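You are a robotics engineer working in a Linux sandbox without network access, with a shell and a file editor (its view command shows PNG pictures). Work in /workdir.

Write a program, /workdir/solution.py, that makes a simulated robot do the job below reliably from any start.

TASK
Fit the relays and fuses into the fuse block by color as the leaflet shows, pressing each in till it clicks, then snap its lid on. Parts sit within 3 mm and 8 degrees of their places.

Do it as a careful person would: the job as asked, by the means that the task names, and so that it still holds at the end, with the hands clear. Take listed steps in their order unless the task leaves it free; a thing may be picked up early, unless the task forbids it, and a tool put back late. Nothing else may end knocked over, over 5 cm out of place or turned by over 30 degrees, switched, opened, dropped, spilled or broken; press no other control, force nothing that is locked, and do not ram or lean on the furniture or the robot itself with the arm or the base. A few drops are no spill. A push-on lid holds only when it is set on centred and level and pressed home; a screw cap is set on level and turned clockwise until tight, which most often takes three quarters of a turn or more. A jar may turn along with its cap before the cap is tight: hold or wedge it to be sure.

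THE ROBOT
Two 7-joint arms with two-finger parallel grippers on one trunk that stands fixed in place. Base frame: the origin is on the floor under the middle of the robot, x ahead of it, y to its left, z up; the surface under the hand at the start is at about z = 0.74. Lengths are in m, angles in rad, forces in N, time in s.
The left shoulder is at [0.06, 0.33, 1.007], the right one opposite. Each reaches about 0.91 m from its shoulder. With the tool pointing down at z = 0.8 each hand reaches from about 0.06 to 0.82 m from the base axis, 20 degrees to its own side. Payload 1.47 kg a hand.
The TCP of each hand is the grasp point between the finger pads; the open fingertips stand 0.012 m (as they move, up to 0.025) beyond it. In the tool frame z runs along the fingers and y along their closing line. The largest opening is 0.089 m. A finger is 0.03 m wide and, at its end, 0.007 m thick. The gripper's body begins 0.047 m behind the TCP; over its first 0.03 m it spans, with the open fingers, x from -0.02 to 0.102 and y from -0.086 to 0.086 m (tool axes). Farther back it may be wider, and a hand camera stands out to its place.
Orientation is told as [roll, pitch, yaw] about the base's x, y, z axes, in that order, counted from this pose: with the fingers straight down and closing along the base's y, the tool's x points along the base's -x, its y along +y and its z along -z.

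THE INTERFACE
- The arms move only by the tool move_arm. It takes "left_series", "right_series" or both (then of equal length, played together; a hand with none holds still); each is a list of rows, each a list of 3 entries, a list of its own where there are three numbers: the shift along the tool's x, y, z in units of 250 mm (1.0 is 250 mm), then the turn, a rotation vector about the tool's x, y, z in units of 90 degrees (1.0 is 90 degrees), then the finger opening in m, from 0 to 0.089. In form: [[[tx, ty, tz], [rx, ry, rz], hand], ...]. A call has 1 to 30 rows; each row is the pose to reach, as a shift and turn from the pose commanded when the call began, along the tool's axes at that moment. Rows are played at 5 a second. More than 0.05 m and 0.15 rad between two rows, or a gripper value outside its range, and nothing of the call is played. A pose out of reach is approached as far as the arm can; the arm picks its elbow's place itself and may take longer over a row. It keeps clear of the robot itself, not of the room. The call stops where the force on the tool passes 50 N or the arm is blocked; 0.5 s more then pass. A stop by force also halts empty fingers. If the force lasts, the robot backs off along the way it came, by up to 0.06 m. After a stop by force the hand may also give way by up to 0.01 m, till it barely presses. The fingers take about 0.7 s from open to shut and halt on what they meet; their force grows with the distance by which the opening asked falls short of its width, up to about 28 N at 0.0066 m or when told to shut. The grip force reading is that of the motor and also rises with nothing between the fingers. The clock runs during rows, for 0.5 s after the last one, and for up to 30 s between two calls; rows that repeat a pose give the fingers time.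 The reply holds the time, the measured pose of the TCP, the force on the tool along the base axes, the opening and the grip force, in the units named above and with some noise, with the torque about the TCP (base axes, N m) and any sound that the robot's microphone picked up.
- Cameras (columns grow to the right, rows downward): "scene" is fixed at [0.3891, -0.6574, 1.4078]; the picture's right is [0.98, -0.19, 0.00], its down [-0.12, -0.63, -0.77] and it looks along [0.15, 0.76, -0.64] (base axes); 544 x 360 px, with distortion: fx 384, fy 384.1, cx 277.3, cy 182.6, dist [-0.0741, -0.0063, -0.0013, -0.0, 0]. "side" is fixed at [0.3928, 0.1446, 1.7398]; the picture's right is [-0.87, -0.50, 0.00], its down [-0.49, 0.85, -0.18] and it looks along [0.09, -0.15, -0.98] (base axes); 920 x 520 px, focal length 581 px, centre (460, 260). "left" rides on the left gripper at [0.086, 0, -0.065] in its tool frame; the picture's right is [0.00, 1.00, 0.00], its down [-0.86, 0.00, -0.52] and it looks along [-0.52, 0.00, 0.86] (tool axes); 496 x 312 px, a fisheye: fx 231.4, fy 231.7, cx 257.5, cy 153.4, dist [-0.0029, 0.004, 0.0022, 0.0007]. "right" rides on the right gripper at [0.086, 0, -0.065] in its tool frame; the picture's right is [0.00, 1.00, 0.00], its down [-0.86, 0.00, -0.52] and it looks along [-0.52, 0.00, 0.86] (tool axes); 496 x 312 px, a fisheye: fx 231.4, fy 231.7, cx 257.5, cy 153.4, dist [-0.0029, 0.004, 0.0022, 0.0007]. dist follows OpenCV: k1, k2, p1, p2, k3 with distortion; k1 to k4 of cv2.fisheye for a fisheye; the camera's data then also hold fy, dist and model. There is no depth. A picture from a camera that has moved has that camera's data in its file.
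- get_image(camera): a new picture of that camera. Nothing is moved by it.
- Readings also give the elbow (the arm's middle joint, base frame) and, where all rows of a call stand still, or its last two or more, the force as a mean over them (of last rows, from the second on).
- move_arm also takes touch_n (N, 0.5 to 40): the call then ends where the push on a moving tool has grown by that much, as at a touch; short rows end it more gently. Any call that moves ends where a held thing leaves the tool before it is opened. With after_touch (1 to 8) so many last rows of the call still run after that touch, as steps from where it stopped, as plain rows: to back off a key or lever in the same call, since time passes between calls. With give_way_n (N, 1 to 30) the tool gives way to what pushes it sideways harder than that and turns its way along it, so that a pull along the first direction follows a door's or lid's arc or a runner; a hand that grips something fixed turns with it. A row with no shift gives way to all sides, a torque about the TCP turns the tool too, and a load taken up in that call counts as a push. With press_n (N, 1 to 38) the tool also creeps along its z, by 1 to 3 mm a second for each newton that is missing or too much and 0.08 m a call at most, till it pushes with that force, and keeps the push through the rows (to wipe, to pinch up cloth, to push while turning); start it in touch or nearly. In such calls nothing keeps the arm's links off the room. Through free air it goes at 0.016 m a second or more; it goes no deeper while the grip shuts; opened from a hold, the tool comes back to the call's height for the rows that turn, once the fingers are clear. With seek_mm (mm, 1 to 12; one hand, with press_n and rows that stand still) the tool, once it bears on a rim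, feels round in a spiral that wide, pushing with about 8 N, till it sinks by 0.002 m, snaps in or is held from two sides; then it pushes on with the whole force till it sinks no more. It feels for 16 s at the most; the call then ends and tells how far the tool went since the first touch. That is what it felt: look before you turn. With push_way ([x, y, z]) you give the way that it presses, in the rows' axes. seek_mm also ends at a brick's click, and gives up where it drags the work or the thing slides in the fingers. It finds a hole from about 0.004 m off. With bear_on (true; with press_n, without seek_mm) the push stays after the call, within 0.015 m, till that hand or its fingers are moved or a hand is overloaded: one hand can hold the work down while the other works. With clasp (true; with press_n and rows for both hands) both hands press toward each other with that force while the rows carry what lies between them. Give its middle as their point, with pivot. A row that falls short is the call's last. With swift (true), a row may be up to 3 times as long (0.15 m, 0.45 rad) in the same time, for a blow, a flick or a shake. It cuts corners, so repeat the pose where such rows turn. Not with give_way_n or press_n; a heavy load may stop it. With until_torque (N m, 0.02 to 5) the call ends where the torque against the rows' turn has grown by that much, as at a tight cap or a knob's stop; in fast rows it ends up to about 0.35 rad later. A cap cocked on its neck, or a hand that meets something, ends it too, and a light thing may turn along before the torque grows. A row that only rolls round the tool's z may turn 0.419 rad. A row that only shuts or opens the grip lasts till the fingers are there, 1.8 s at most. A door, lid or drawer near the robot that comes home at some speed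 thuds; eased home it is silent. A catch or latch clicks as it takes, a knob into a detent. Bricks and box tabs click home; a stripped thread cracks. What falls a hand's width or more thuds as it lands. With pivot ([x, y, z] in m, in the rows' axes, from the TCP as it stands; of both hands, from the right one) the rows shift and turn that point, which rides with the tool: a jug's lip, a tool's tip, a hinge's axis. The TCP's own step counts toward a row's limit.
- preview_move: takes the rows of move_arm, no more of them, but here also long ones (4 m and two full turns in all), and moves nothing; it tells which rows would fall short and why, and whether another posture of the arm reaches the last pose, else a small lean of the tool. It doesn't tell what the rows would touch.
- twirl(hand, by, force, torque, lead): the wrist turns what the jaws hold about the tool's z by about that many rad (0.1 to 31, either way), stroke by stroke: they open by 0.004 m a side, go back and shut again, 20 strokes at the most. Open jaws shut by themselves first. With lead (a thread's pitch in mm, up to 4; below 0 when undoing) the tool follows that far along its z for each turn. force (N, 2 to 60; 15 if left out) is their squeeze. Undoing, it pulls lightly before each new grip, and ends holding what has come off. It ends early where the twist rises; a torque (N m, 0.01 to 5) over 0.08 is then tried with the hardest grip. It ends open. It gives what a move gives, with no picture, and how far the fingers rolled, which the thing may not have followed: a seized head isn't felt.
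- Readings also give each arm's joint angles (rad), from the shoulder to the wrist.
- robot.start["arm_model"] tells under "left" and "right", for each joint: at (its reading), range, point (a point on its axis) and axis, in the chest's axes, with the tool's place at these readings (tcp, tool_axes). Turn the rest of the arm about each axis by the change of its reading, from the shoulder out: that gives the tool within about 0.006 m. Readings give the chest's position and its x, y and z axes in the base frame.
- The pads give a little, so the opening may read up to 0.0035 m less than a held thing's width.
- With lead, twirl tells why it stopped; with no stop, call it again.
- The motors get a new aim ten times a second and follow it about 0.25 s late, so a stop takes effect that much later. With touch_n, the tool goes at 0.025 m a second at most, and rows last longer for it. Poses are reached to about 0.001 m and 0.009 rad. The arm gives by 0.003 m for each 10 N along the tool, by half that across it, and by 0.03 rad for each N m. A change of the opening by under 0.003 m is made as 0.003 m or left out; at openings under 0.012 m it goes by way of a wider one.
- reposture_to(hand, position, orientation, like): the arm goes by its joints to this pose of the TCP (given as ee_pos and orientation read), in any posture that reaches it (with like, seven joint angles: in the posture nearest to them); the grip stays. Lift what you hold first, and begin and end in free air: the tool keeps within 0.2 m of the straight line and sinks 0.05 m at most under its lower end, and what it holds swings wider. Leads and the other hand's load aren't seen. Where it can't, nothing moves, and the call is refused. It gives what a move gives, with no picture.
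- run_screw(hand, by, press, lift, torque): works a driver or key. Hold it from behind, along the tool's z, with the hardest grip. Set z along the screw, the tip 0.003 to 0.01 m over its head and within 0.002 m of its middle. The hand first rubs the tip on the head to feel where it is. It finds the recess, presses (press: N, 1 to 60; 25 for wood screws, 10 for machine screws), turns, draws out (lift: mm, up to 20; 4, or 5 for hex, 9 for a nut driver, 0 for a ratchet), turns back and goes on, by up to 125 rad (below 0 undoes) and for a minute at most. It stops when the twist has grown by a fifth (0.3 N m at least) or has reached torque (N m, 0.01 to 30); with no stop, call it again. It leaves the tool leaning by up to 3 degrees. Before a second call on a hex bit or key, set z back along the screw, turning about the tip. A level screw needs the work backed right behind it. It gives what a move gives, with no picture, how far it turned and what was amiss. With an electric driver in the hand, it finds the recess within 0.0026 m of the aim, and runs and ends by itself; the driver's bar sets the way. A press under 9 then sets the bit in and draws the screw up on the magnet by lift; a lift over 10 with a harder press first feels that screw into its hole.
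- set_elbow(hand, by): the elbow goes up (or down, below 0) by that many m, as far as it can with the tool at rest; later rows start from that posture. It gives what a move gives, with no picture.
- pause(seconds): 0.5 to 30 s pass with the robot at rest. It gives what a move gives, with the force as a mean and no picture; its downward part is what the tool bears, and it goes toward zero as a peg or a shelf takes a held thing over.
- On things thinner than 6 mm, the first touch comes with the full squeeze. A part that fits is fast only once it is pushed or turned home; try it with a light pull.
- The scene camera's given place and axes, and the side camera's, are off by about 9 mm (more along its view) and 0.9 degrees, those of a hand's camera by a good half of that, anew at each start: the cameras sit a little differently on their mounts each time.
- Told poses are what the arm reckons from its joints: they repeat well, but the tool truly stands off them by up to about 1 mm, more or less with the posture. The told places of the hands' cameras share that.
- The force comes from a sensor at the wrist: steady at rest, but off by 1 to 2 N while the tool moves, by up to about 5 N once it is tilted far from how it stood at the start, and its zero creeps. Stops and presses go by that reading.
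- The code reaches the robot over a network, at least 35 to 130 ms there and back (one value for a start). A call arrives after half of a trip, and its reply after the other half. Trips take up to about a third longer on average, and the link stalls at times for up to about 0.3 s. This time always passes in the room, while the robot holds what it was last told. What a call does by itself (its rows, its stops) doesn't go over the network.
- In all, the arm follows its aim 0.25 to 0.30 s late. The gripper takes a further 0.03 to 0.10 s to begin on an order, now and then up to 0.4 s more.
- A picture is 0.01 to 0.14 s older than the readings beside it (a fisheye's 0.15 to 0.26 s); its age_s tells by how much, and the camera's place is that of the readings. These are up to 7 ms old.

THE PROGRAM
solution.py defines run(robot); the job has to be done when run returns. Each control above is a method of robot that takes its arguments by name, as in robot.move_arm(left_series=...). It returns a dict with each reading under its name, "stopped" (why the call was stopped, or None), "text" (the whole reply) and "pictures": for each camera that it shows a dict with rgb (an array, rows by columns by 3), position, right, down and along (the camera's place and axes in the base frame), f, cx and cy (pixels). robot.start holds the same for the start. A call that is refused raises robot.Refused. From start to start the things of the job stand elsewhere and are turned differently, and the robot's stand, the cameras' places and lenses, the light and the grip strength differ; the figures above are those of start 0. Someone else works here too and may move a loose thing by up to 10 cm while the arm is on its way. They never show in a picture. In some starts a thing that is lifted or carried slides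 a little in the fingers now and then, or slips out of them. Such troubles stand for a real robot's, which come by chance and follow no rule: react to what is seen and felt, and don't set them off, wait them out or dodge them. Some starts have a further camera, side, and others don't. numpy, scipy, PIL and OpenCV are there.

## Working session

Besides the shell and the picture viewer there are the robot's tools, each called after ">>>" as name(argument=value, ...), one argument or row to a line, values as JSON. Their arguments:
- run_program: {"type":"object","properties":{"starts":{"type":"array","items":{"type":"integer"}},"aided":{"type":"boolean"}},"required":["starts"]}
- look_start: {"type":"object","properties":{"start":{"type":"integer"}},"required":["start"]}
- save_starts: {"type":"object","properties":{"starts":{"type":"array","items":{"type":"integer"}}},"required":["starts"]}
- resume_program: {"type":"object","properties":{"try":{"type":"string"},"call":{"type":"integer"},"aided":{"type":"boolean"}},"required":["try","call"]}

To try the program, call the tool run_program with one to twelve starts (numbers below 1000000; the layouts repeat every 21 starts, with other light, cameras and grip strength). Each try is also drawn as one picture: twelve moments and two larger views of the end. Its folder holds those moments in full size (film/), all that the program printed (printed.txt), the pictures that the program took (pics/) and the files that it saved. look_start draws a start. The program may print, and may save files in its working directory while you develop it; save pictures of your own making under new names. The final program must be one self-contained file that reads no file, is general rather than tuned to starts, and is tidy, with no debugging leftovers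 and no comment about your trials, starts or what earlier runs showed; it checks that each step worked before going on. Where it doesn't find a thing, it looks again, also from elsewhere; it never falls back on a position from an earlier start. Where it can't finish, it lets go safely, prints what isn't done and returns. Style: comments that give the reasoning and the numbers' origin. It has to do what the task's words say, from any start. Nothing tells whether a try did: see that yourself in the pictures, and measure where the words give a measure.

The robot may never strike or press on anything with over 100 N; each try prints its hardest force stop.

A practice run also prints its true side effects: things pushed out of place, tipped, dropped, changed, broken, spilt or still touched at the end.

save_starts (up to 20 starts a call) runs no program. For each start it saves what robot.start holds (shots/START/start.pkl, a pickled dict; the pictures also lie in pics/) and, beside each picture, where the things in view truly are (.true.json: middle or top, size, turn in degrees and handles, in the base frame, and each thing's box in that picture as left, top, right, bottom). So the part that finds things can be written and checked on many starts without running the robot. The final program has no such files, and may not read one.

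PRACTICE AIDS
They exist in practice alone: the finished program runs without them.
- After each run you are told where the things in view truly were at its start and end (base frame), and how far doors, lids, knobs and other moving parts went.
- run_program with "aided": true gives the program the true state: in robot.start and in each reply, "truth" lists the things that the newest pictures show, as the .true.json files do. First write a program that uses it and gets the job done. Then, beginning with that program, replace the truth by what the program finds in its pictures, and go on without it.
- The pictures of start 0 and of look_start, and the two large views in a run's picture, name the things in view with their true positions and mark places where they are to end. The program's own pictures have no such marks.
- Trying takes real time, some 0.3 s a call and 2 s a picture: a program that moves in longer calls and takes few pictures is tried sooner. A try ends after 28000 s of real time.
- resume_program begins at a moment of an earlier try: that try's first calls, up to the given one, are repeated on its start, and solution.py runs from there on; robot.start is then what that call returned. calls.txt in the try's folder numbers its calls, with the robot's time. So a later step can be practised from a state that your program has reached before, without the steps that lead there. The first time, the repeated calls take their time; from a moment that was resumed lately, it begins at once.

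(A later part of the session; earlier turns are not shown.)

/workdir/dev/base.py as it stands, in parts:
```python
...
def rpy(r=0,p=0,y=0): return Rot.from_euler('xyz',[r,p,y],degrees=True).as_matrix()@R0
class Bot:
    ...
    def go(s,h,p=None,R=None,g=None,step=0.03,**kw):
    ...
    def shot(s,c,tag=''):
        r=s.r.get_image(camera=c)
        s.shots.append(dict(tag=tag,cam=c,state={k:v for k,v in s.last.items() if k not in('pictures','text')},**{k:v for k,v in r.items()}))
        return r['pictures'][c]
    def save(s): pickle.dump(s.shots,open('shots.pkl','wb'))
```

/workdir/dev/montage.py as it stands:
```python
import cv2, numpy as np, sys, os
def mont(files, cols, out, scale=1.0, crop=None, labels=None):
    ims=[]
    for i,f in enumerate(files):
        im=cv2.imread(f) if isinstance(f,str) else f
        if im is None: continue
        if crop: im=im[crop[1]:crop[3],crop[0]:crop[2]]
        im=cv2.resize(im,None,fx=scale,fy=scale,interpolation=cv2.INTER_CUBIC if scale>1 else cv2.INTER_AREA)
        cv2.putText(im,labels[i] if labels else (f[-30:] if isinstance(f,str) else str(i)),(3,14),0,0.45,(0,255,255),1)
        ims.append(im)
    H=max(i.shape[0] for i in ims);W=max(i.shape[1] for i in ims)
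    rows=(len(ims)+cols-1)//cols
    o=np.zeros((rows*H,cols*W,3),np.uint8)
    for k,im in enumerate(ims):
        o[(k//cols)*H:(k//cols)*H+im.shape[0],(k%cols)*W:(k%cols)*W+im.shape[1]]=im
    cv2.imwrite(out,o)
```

>>> run_program(
  starts=[0],
)

```text
start 0: the program ran to its end; ended at 29 s after 32 calls; force stops 0; side effects: none; picture: runs/004_start0/film.png
truly, at the start (base frame, m): red fuse middle [0.633, 0.235, 0.762], turned 0.0 degrees; yellow fuse middle [0.455, 0.097, 0.744], turned 133.0 degrees; blue fuse middle [0.647, 0.313, 0.744], turned 99.0 degrees; green fuse middle [0.553, 0.235, 0.762], turned 0.0 degrees; brown fuse middle [0.332, 0.065, 0.744], turned 141.0 degrees; orange fuse middle [0.611, 0.163, 0.744], turned 48.0 degrees; white fuse middle [0.728, 0.181, 0.744], turned -176.0 degrees; black relay middle [0.672, -0.282, 0.754], turned -45.0 degrees; grey relay middle [0.577, -0.293, 0.754], turned -8.0 degrees; black relay middle [0.506, -0.249, 0.754], turned -10.0 degrees; purple relay middle [0.735, -0.245, 0.748], turned 6.0 degrees; teal relay middle [0.449, -0.034, 0.748], turned -111.0 degrees; fuse block lid middle [0.7, 0.03, 0.767], turned -90.0 degrees; spacer sleeve middle [0.503, -0.39, 0.751], turned -90.0 degrees; carbon drag washer middle [0.58, -0.393, 0.761], turned -90.0 degrees; decoy wing middle [0.466, 0.6, 0.759], turned -180.0 degrees
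truly, at the end (base frame, m): red fuse middle [0.633, 0.235, 0.762], turned 0.0 degrees; yellow fuse middle [0.455, 0.097, 0.744], turned 133.0 degrees; blue fuse middle [0.647, 0.313, 0.744], turned 99.0 degrees; green fuse middle [0.553, 0.235, 0.762], turned 0.0 degrees; brown fuse middle [0.332, 0.065, 0.744], turned 141.0 degrees; orange fuse middle [0.611, 0.163, 0.744], turned 48.0 degrees; white fuse middle [0.728, 0.181, 0.744], turned -176.0 degrees; black relay middle [0.672, -0.282, 0.754], turned -45.0 degrees; grey relay middle [0.577, -0.293, 0.754], turned -8.0 degrees; black relay middle [0.506, -0.249, 0.754], turned -10.0 degrees; purple relay middle [0.735, -0.245, 0.748], turned 6.0 degrees; teal relay middle [0.449, -0.034, 0.748], turned -111.0 degrees; fuse block lid middle [0.7, 0.03, 0.767], turned -90.0 degrees; knurled handle nut middle [0.658, -0.385, 0.746], turned -90.0 degrees; carbon drag washer middle [0.58, -0.393, 0.761], turned -90.0 degrees; star drag middle [0.658, -0.465, 0.744], turned -90.0 degrees
['Refused', 'start']
right go [ 0.5  -0.05  0.95] err mm [ 0.6 -0.4 -0.3] deg 0.13 t 1.8 F [0.3, -0.5, 0.3] gap 0.0888 None
left go [0.4  0.35 1.  ] err mm [ 0.1  0.  -0.4] deg 0.20 t 3.4 F [0.2, 0.3, 0.4] gap 0.0888 None
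dict_keys(['tag', 'cam', 'state', 'stopped', 'text', 'taken', 'pictures'])
right go [0.55 0.03 0.86] err mm [ 0.8 -0.4  0.7] deg 0.16 t 5.1 F [0.4, -0.2, -0.3] gap 0.0888 None
right go [0.55 0.03 0.81] err mm [-0.4 -0.1 -0.6] deg 0.00 t 6.2 F [0.2, 0.1, 0.3] gap 0.0888 None
right go [0.58 0.08 0.81] err mm [-0.5  0.4 -0.6] deg 0.16 t 7.3 F [0.3, -0.1, 0.1] gap 0.0888 None
right go [ 0.58 -0.03  0.81] err mm [0.  0.4 0.9] deg 0.16 t 8.8 F [0.1, 0.0, -0.2] gap 0.0888 None
right go [0.68 0.03 0.95] err mm [ 0.2 -0.6 -0.1] deg 0.21 t 11.0 F [0.0, -0.8, 0.4] gap 0.0888 None
right go [0.74 0.12 0.93] err mm [ 0.3 -0.4  1.4] deg 0.38 t 12.6 F [0.0, -1.8, 1.2] gap 0.0888 None
right go [ 0.74 -0.06  0.93] err mm [-0.7  2.  -1.7] deg 0.68 t 14.5 F [0.0, -1.6, 1.1] gap 0.0888 None
right go [ 0.6  -0.27  0.9 ] err mm [-0.5 -0.9  2.1] deg 0.37 t 17.1 F [0.0, -0.4, -0.2] gap 0.0888 None
right go [ 0.61 -0.28  0.8 ] err mm [ 0.2  0.  -0.3] deg 0.35 t 18.6 F [0.0, -0.1, 0.0] gap 0.0888 None
right go [ 0.7  -0.26  0.8 ] err mm [-0.7  1.3  0.5] deg 0.24 t 20.1 F [0.1, 0.1, -0.1] gap 0.0888 None
right go [ 0.6993 -0.2587  0.8005] err mm [ 0.  -0.6 -0.8] deg 0.11 t 21.4 F [0.1, 0.0, 0.1] gap 0.0304 None
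right go [ 0.6993 -0.2593  0.7997] err mm [0.  0.  0.1] deg 0.00 t 22.2 F [0.2, 0.0, 0.0] gap 0.0304 None
right go [ 0.6993 -0.2593  0.7998] err mm [ 0.   0.  -0.1] deg 0.00 t 23.5 F [0.2, -0.1, -0.1] gap 0.0 None
right go [ 0.6993 -0.2593  0.7997] err mm [0. 0. 0.] deg 0.00 t 24.3 F [0.2, 0.0, 0.0] gap 0.0 None
left go [0.6  0.23 0.81] err mm [0.2 0.  0.3] deg 0.11 t 27.2 F [0.3, 0.2, 0.8] gap 0.0888 None
left go [0.47 0.08 0.81] err mm [-1.3  0.3  0.4] deg 0.21 t 29.3 F [0.3, 0.0, 0.4] gap 0.0888 None
```

```bash
cd /workdir; ls runs/004_start0; python3 -c "
import sys,glob; sys.path.insert(0,'dev')
from montage import *
f=sorted(glob.glob('runs/004_start0/pics/*.png'))[4:]
print(f)
mont(f[1:7],2,'view/a.png',2)
mont(f[7:],2,'view/b.png',1.8)
"
```

```text
calls.txt
film
film.png
pics
printed.txt
shots.pkl
solution.py
['runs/004_start0/pics/003_right.png', 'runs/004_start0/pics/006_right.png', 'runs/004_start0/pics/008_right.png', 'runs/004_start0/pics/010_right.png', 'runs/004_start0/pics/012_right.png', 'runs/004_start0/pics/015_right.png', 'runs/004_start0/pics/017_right.png', 'runs/004_start0/pics/019_right.png', 'runs/004_start0/pics/023_right.png', 'runs/004_start0/pics/025_right.png', 'runs/004_start0/pics/029_right.png', 'runs/004_start0/pics/032_right.png', 'runs/004_start0/pics/034_left.png', 'runs/004_start0/pics/037_left.png']
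```

View /workdir/view/a.png

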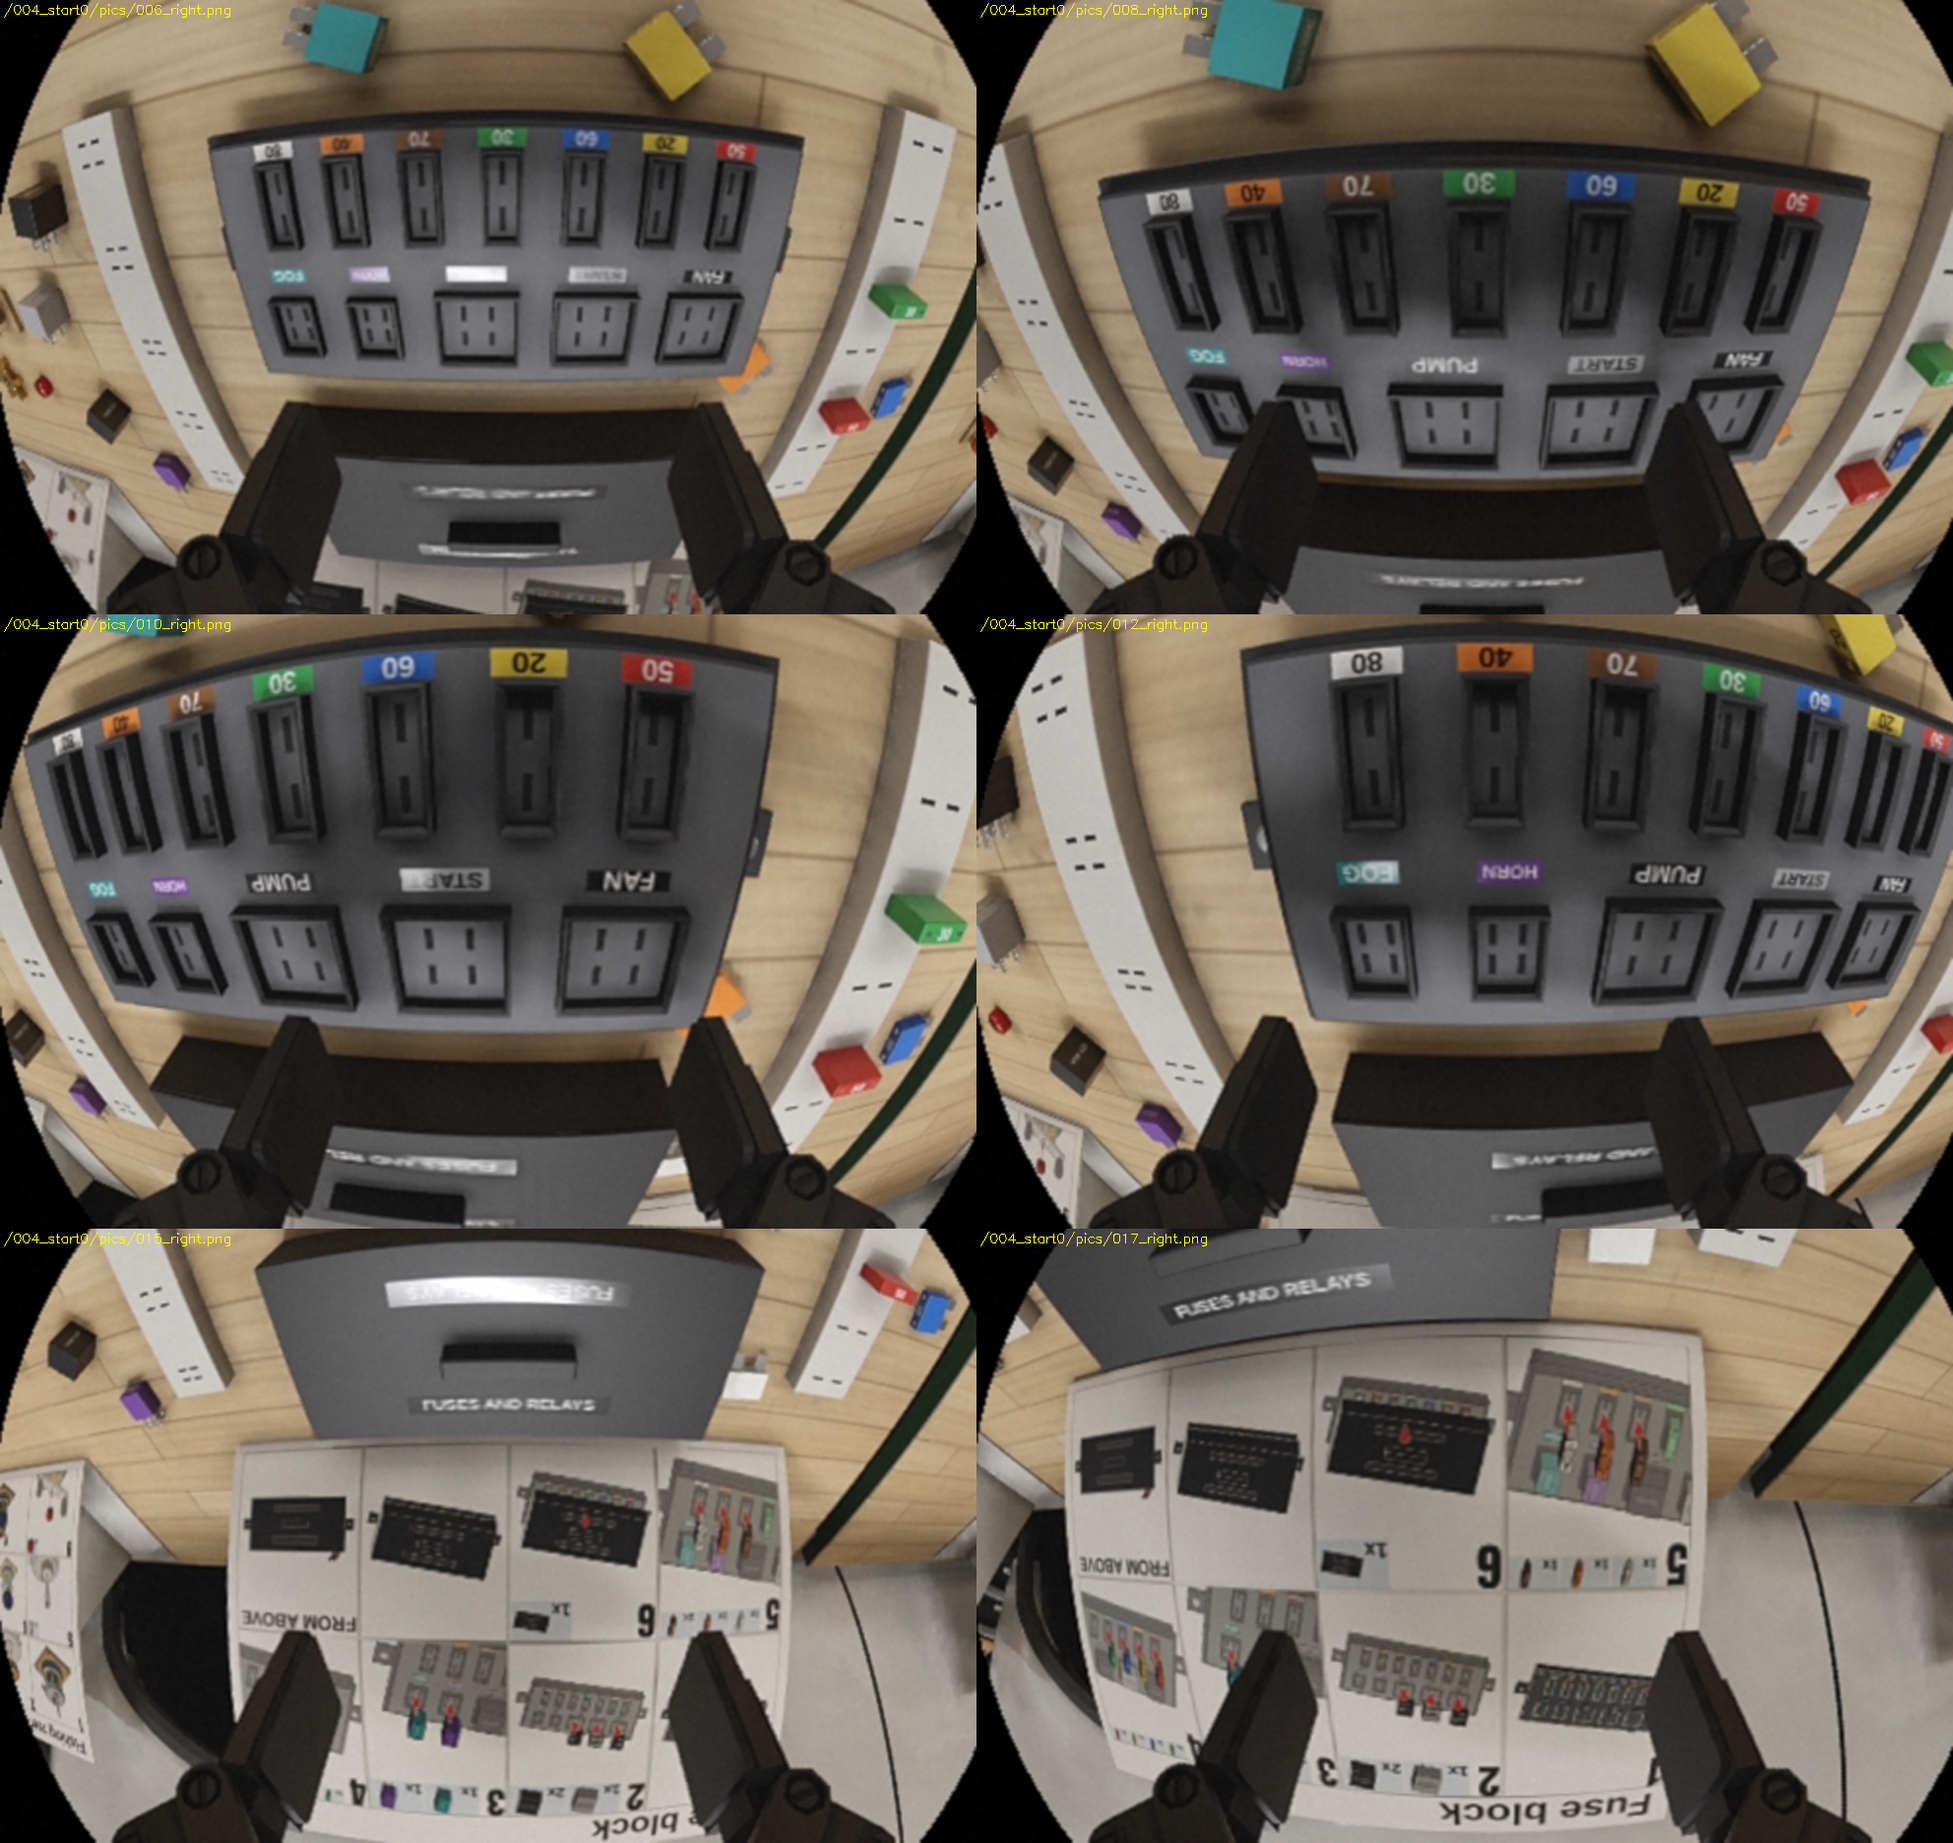

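View /workdir/view/b.png

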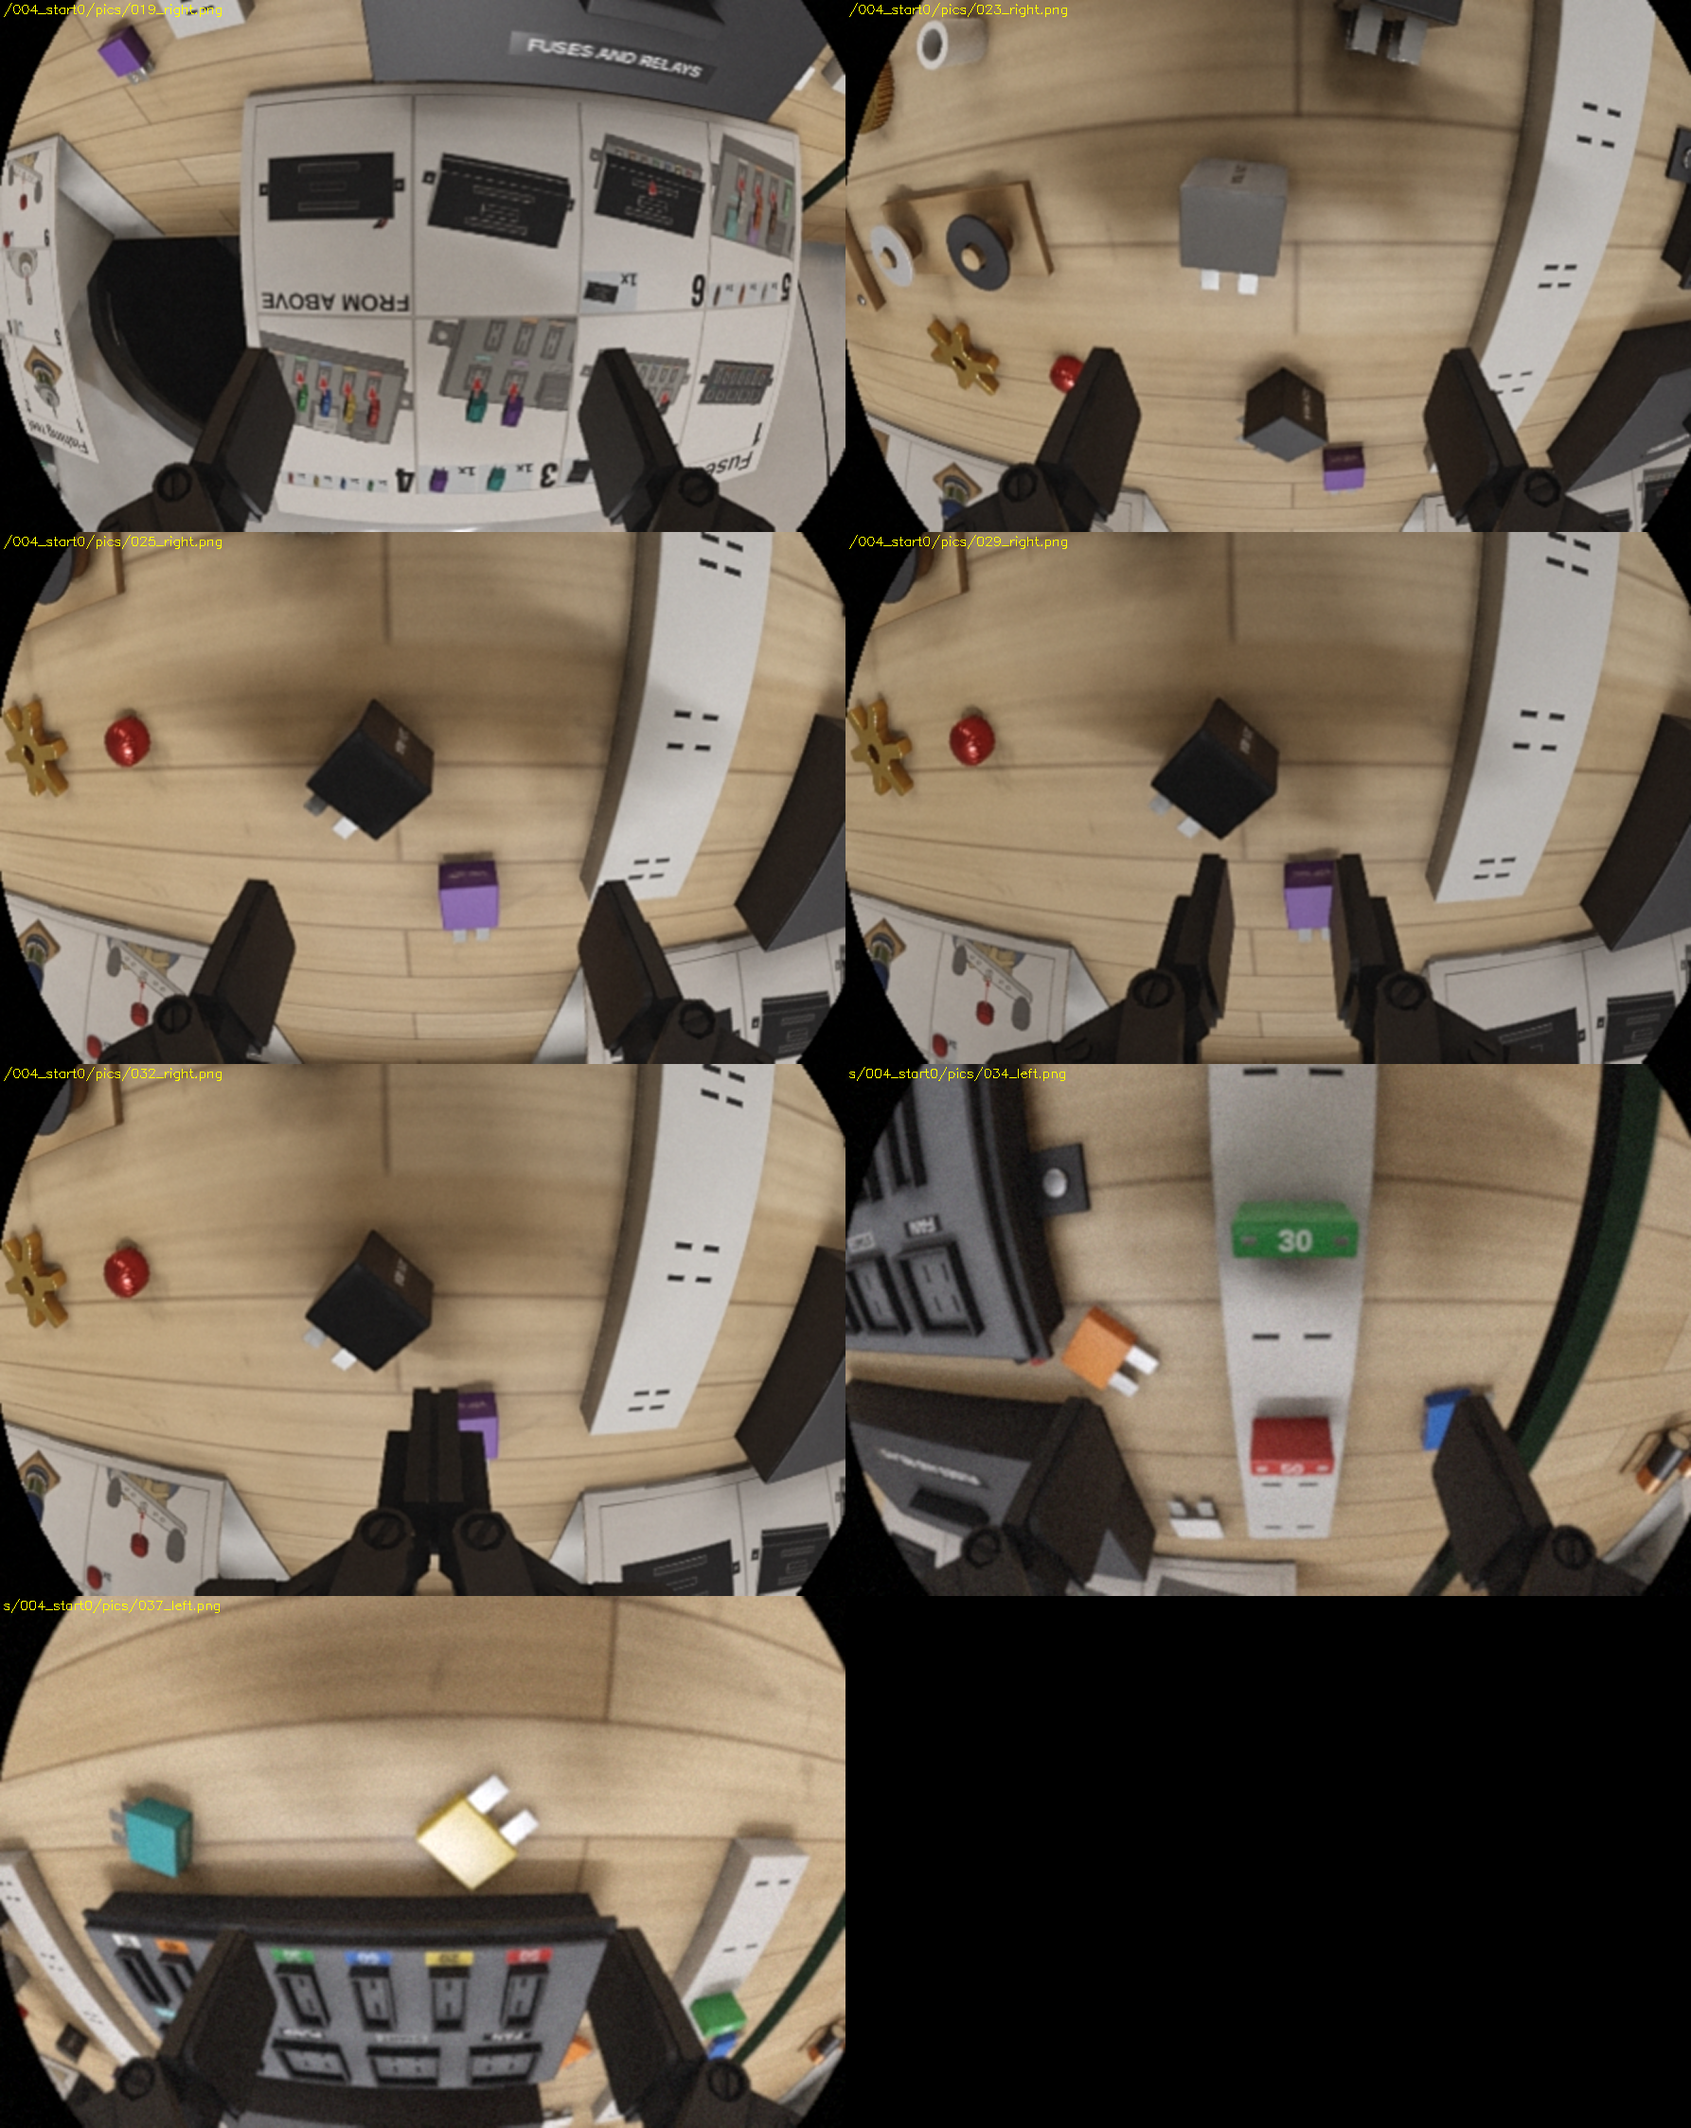

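```bash
cd /workdir; cat dev/base.py > solution.py; cat >> solution.py <<'E'
def aim(b,h,target,R,dist):
    cam=np.array(target)-R@np.array([-0.52,0,0.856])*dist
    b.go(h,cam-R@np.array([0.086,0,-0.065]),R); b.go(h); b.shot(h,'cal')
def tool(z,y):
    z=np.array(z,float)/np.linalg.norm(z); y=np.array(y,float)/np.linalg.norm(y); return np.stack([np.cross(y,z),y,z],1)
def run(robot):
    b=Bot(robot); c=[0.545,0.03,0.77]
    for h,o,s in(('right','left',-1),('left','right',1)):
        b.go(o,[0.35,-s*0.4,1.0],rpy())
        for yaw,pitch,roll,d in((0,0,0,.2),(0,20,0,.17),(0,-25,0,.2),(45,0,0,.2),(90,0,0,.2),(90,25,0,.19),(135,0,0,.2),(179,0,0,.2),(179,25,0,.16),(225,0,0,.2),(270,0,0,.2),(179,0,20,.2),(90,0,0,.26),(0,0,0,.26)):
            aim(b,h,c,rpy(roll,pitch,s*yaw),d); print(b.last[h+'_joint angles'])
    # hand-over pose, empty
    H=np.array([0.38,0.03,0.86])
    zl=np.array([0,-1,-1])/2**.5; zr=np.array([0,1,-1])/2**.5
    Rl=tool(zl,[-1,0,0]); print('left cam dir',Rl[:,0])
    if Rl[2,0]>0: Rl=tool(zl,[1,0,0])
    Rr=tool(zr,zl)
    if Rr[0,0]>0: Rr=tool(zr,-zl)
    b.go('left',[0.4,0.2,0.95],rpy(0,0,-20)); print(b.last['left_joint angles'])
    b.go('left',[0.4,0.2,0.95],rpy(0,0,90)); b.go('left',[0.4,0.2,0.95],rpy(0,0,180));b.go('left',[0.4,0.2,0.95],rpy(0,0,270));print(b.last['left_joint angles'])
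    b.go('left',H-zl*0.018-Rl[:,0]*-0.015,Rl,g=0.029); print(b.last['left_joint angles'])
    b.go('right',H-zr*0.1,Rr,g=0.025); print(b.last['right_joint angles'])
    for d in(0.07,0.05,0.035,0.028):
        b.go('right',H-zr*d,Rr); b.shot('right','hand'); b.shot('left','hand'); print(b.last['text'][-300:])
    b.shot('scene'); b.shot('side')
    b.save()
E
```

```text
(no output)
```

>>> run_program(
  starts=[0],
)

```text
start 0: the program ran to its end; ended at 121 s after 106 calls; force stops 0; side effects: none; picture: runs/005_start0/film.png
truly, at the start (base frame, m): red fuse middle [0.633, 0.235, 0.762], turned 0.0 degrees; yellow fuse middle [0.455, 0.097, 0.744], turned 133.0 degrees; blue fuse middle [0.647, 0.313, 0.744], turned 99.0 degrees; green fuse middle [0.553, 0.235, 0.762], turned 0.0 degrees; brown fuse middle [0.332, 0.065, 0.744], turned 141.0 degrees; orange fuse middle [0.611, 0.163, 0.744], turned 48.0 degrees; white fuse middle [0.728, 0.181, 0.744], turned -176.0 degrees; black relay middle [0.672, -0.282, 0.754], turned -45.0 degrees; grey relay middle [0.577, -0.293, 0.754], turned -8.0 degrees; black relay middle [0.506, -0.249, 0.754], turned -10.0 degrees; purple relay middle [0.735, -0.245, 0.748], turned 6.0 degrees; teal relay middle [0.449, -0.034, 0.748], turned -111.0 degrees; fuse block lid middle [0.7, 0.03, 0.767], turned -90.0 degrees; spacer sleeve middle [0.503, -0.39, 0.751], turned -90.0 degrees; carbon drag washer middle [0.58, -0.393, 0.761], turned -90.0 degrees; decoy wing middle [0.466, 0.6, 0.759], turned -180.0 degrees
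truly, at the end (base frame, m): red fuse middle [0.633, 0.235, 0.762], turned 0.0 degrees; yellow fuse middle [0.455, 0.097, 0.744], turned 133.0 degrees; blue fuse middle [0.647, 0.313, 0.744], turned 99.0 degrees; green fuse middle [0.553, 0.235, 0.762], turned 0.0 degrees; brown fuse middle [0.332, 0.065, 0.744], turned 141.0 degrees; orange fuse middle [0.611, 0.163, 0.744], turned 48.0 degrees; white fuse middle [0.728, 0.181, 0.744], turned -176.0 degrees; black relay middle [0.672, -0.282, 0.754], turned -45.0 degrees; grey relay middle [0.577, -0.293, 0.754], turned -8.0 degrees; black relay middle [0.506, -0.249, 0.754], turned -10.0 degrees; purple relay middle [0.735, -0.245, 0.748], turned 6.0 degrees; teal relay middle [0.449, -0.034, 0.748], turned -111.0 degrees; fuse block lid middle [0.7, 0.03, 0.767], turned -90.0 degrees; spacer sleeve middle [0.503, -0.39, 0.751], turned -90.0 degrees
 0.         -0.70710678  0.70710678]
left go [0.4  0.2  0.95] err mm [0.1 0.8 1. ] deg 0.20 t 100.7 F [0.4, -0.5, 0.1] gap 0.0888 None
[1.091, -0.435, -0.661, 2.421, -0.298, 1.093, -2.876]
left go [0.4  0.2  0.95] err mm [ 0.  -0.6  0.4] deg 0.32 t 104.7 F [-0.1, 0.0, 0.1] gap 0.0888 None
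left go [0.4  0.2  0.95] err mm [ 0.4 -0.3  0.2] deg 0.32 t 108.1 F [0.1, -0.1, -0.3] gap 0.0888 None
left go [0.4  0.2  0.95] err mm [ 0.   0.7 -1. ] deg 0.30 t 111.5 F [0.3, -0.1, 0.0] gap 0.0888 None
[0.257, -0.34, 0.099, 2.435, 0.038, 1.044, 1.908]
left go [0.38   0.0533 0.8621] err mm [-0.4 -0.5  1.3] deg 0.34 t 113.6 F [-0.4, -0.5, 0.4] gap 0.0288 None
[0.62, -0.079, -0.14, 2.599, 1.33, 0.695, 0.93]
right go [ 0.38   -0.0407  0.9307] err mm [0.8 0.1 0.6] deg 0.30 t 116.8 F [1.1, -2.0, 0.3] gap 0.0248 None
[1.782, -0.833, -1.326, 2.658, -0.264, 0.368, -2.508]
right go [ 0.38   -0.0195  0.9095] err mm [-0.1  0.3 -0.1] deg 0.45 t 117.9 F [0.9, -1.8, 0.2] gap 0.0248 None
force: 0.1
right_joint angles: [1.925, -0.785, -1.438, 2.66, -0.26, 0.241, -2.517]
right_elbow: [0.1791, -0.5019, 1.2191]
right joints allow a turn about the tool's z of: [6.283, -1.222]
chest position: [-0.0001, -0.0002, 1.0071]
chest axes: [[1.0, 0.0, 0.0], [0.0, 1.0, -0.0001], [0.0, 0.0001, 1.0]]
right go [ 0.38   -0.0054  0.8954] err mm [0.6 0.2 0.7] deg 0.24 t 118.9 F [1.0, -1.7, 0.3] gap 0.0248 None
e: 0.0
right_joint angles: [2.033, -0.761, -1.517, 2.637, -0.248, 0.192, -2.513]
right_elbow: [0.196, -0.4851, 1.2211]
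right joints allow a turn about the tool's z of: [6.283, -1.222]
chest position: [0.0, -0.0001, 1.0071]
chest axes: [[1.0, 0.0, -0.0001], [0.0, 1.0, -0.0001], [0.0001, 0.0001, 1.0]]
right go [0.38   0.0053 0.8847] err mm [-0.8 -0.2 -0.4] deg 0.51 t 120.1 F [1.2, -1.9, 0.0] gap 0.0248 None
_grasp_force: 0.1
right_joint angles: [2.121, -0.749, -1.587, 2.637, -0.25, 0.122, -2.522]
right_elbow: [0.209, -0.4729, 1.2212]
right joints allow a turn about the tool's z of: [6.283, -1.222]
chest position: [-0.0001, -0.0002, 1.0071]
chest axes: [[1.0, 0.0, 0.0], [0.0, 1.0, 0.0], [0.0, 0.0, 1.0]]
right go [0.38   0.0102 0.8798] err mm [-0.4 -0.1  0.2] deg 0.19 t 121.1 F [1.1, -1.9, 0.1] gap 0.0248 None
_grasp_force: 0.1
right_joint angles: [2.162, -0.742, -1.614, 2.621, -0.243, 0.12, -2.515]
right_elbow: [0.2148, -0.467, 1.2211]
right joints allow a turn about the tool's z of: [6.283, -1.222]
chest position: [-0.0001, -0.0002, 1.0071]
chest axes: [[1.0, 0.0, 0.0], [0.0, 1.0, 0.0], [0.0, 0.0, 1.0]]
```

```bash
cd /workdir; grep -v '^[a-z]* go.*None$' runs/005_start0/printed.txt | head -30;  grep ' go' runs/005_start0/printed.txt | grep -v None | head; python3 -c "
import sys,glob; sys.path.insert(0,'dev')
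from montage import *
f=sorted(glob.glob('runs/005_start0/pics/*.png'))[4:]
mont(f[-6:],2,'view/a.png',1.6)
"
```

```text
[1.29, 0.635, -0.801, 1.637, 0.503, 1.086, -2.794]
[0.798, 1.049, -0.578, 0.864, 0.623, 1.669, -2.796]
[1.838, 0.557, -1.091, 2.157, 0.38, 0.433, -2.571]
[1.377, 0.763, -0.962, 1.555, 0.656, 1.175, -2.072]
[1.374, 0.864, -1.044, 1.466, 0.761, 1.255, -1.326]
[1.293, 0.609, -0.956, 1.866, 1.114, 1.014, -1.787]
[1.365, 0.939, -1.124, 1.421, 0.857, 1.312, -0.59]
[1.391, 1.007, -1.23, 1.429, 0.953, 1.368, 0.106]
[1.922, 1.068, -1.323, 2.016, 1.169, 0.723, 0.044]
[1.447, 1.045, -1.321, 1.492, 1.018, 1.396, 0.853]
[1.517, 1.11, -1.424, 1.557, 1.105, 1.443, 1.597]
[1.183, 1.211, -1.138, 0.829, 0.695, 1.669, 0.422]
[1.304, 0.833, -0.984, 1.278, 0.679, 1.372, -1.213]
[1.374, 0.482, -0.833, 1.686, 0.389, 1.148, -2.707]
[0.977, 0.407, -0.457, 1.826, 0.216, 0.956, -2.712]
[0.672, 0.846, -0.337, 1.155, 0.384, 1.515, -2.831]
[1.463, 0.218, -0.806, 2.327, -0.34, 0.34, -2.142]
[1.127, 0.49, -0.635, 1.761, 0.335, 1.002, -1.991]
[1.194, 0.585, -0.754, 1.676, 0.447, 1.065, -1.274]
[0.944, 0.382, -0.607, 1.99, 0.871, 0.855, -1.777]
[1.223, 0.646, -0.84, 1.642, 0.527, 1.091, -0.548]
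[1.304, 0.724, -0.997, 1.642, 0.658, 1.145, 0.117]
[1.772, 0.63, -1.107, 2.22, 0.733, 0.37, 0.171]
[1.395, 0.78, -1.138, 1.688, 0.759, 1.182, 0.845]
[1.497, 0.867, -1.285, 1.735, 0.881, 1.244, 1.553]
[1.19, 0.565, -0.951, 1.866, 0.951, 1.038, -0.223]
[1.236, 0.6, -0.812, 1.524, 0.454, 1.213, -1.22]
[1.169, 0.278, -0.623, 1.866, 0.188, 1.054, -2.672]
left cam dir [ 0.         -0.70710678  0.70710678]
[1.091, -0.435, -0.661, 2.421, -0.298, 1.093, -2.876]
```

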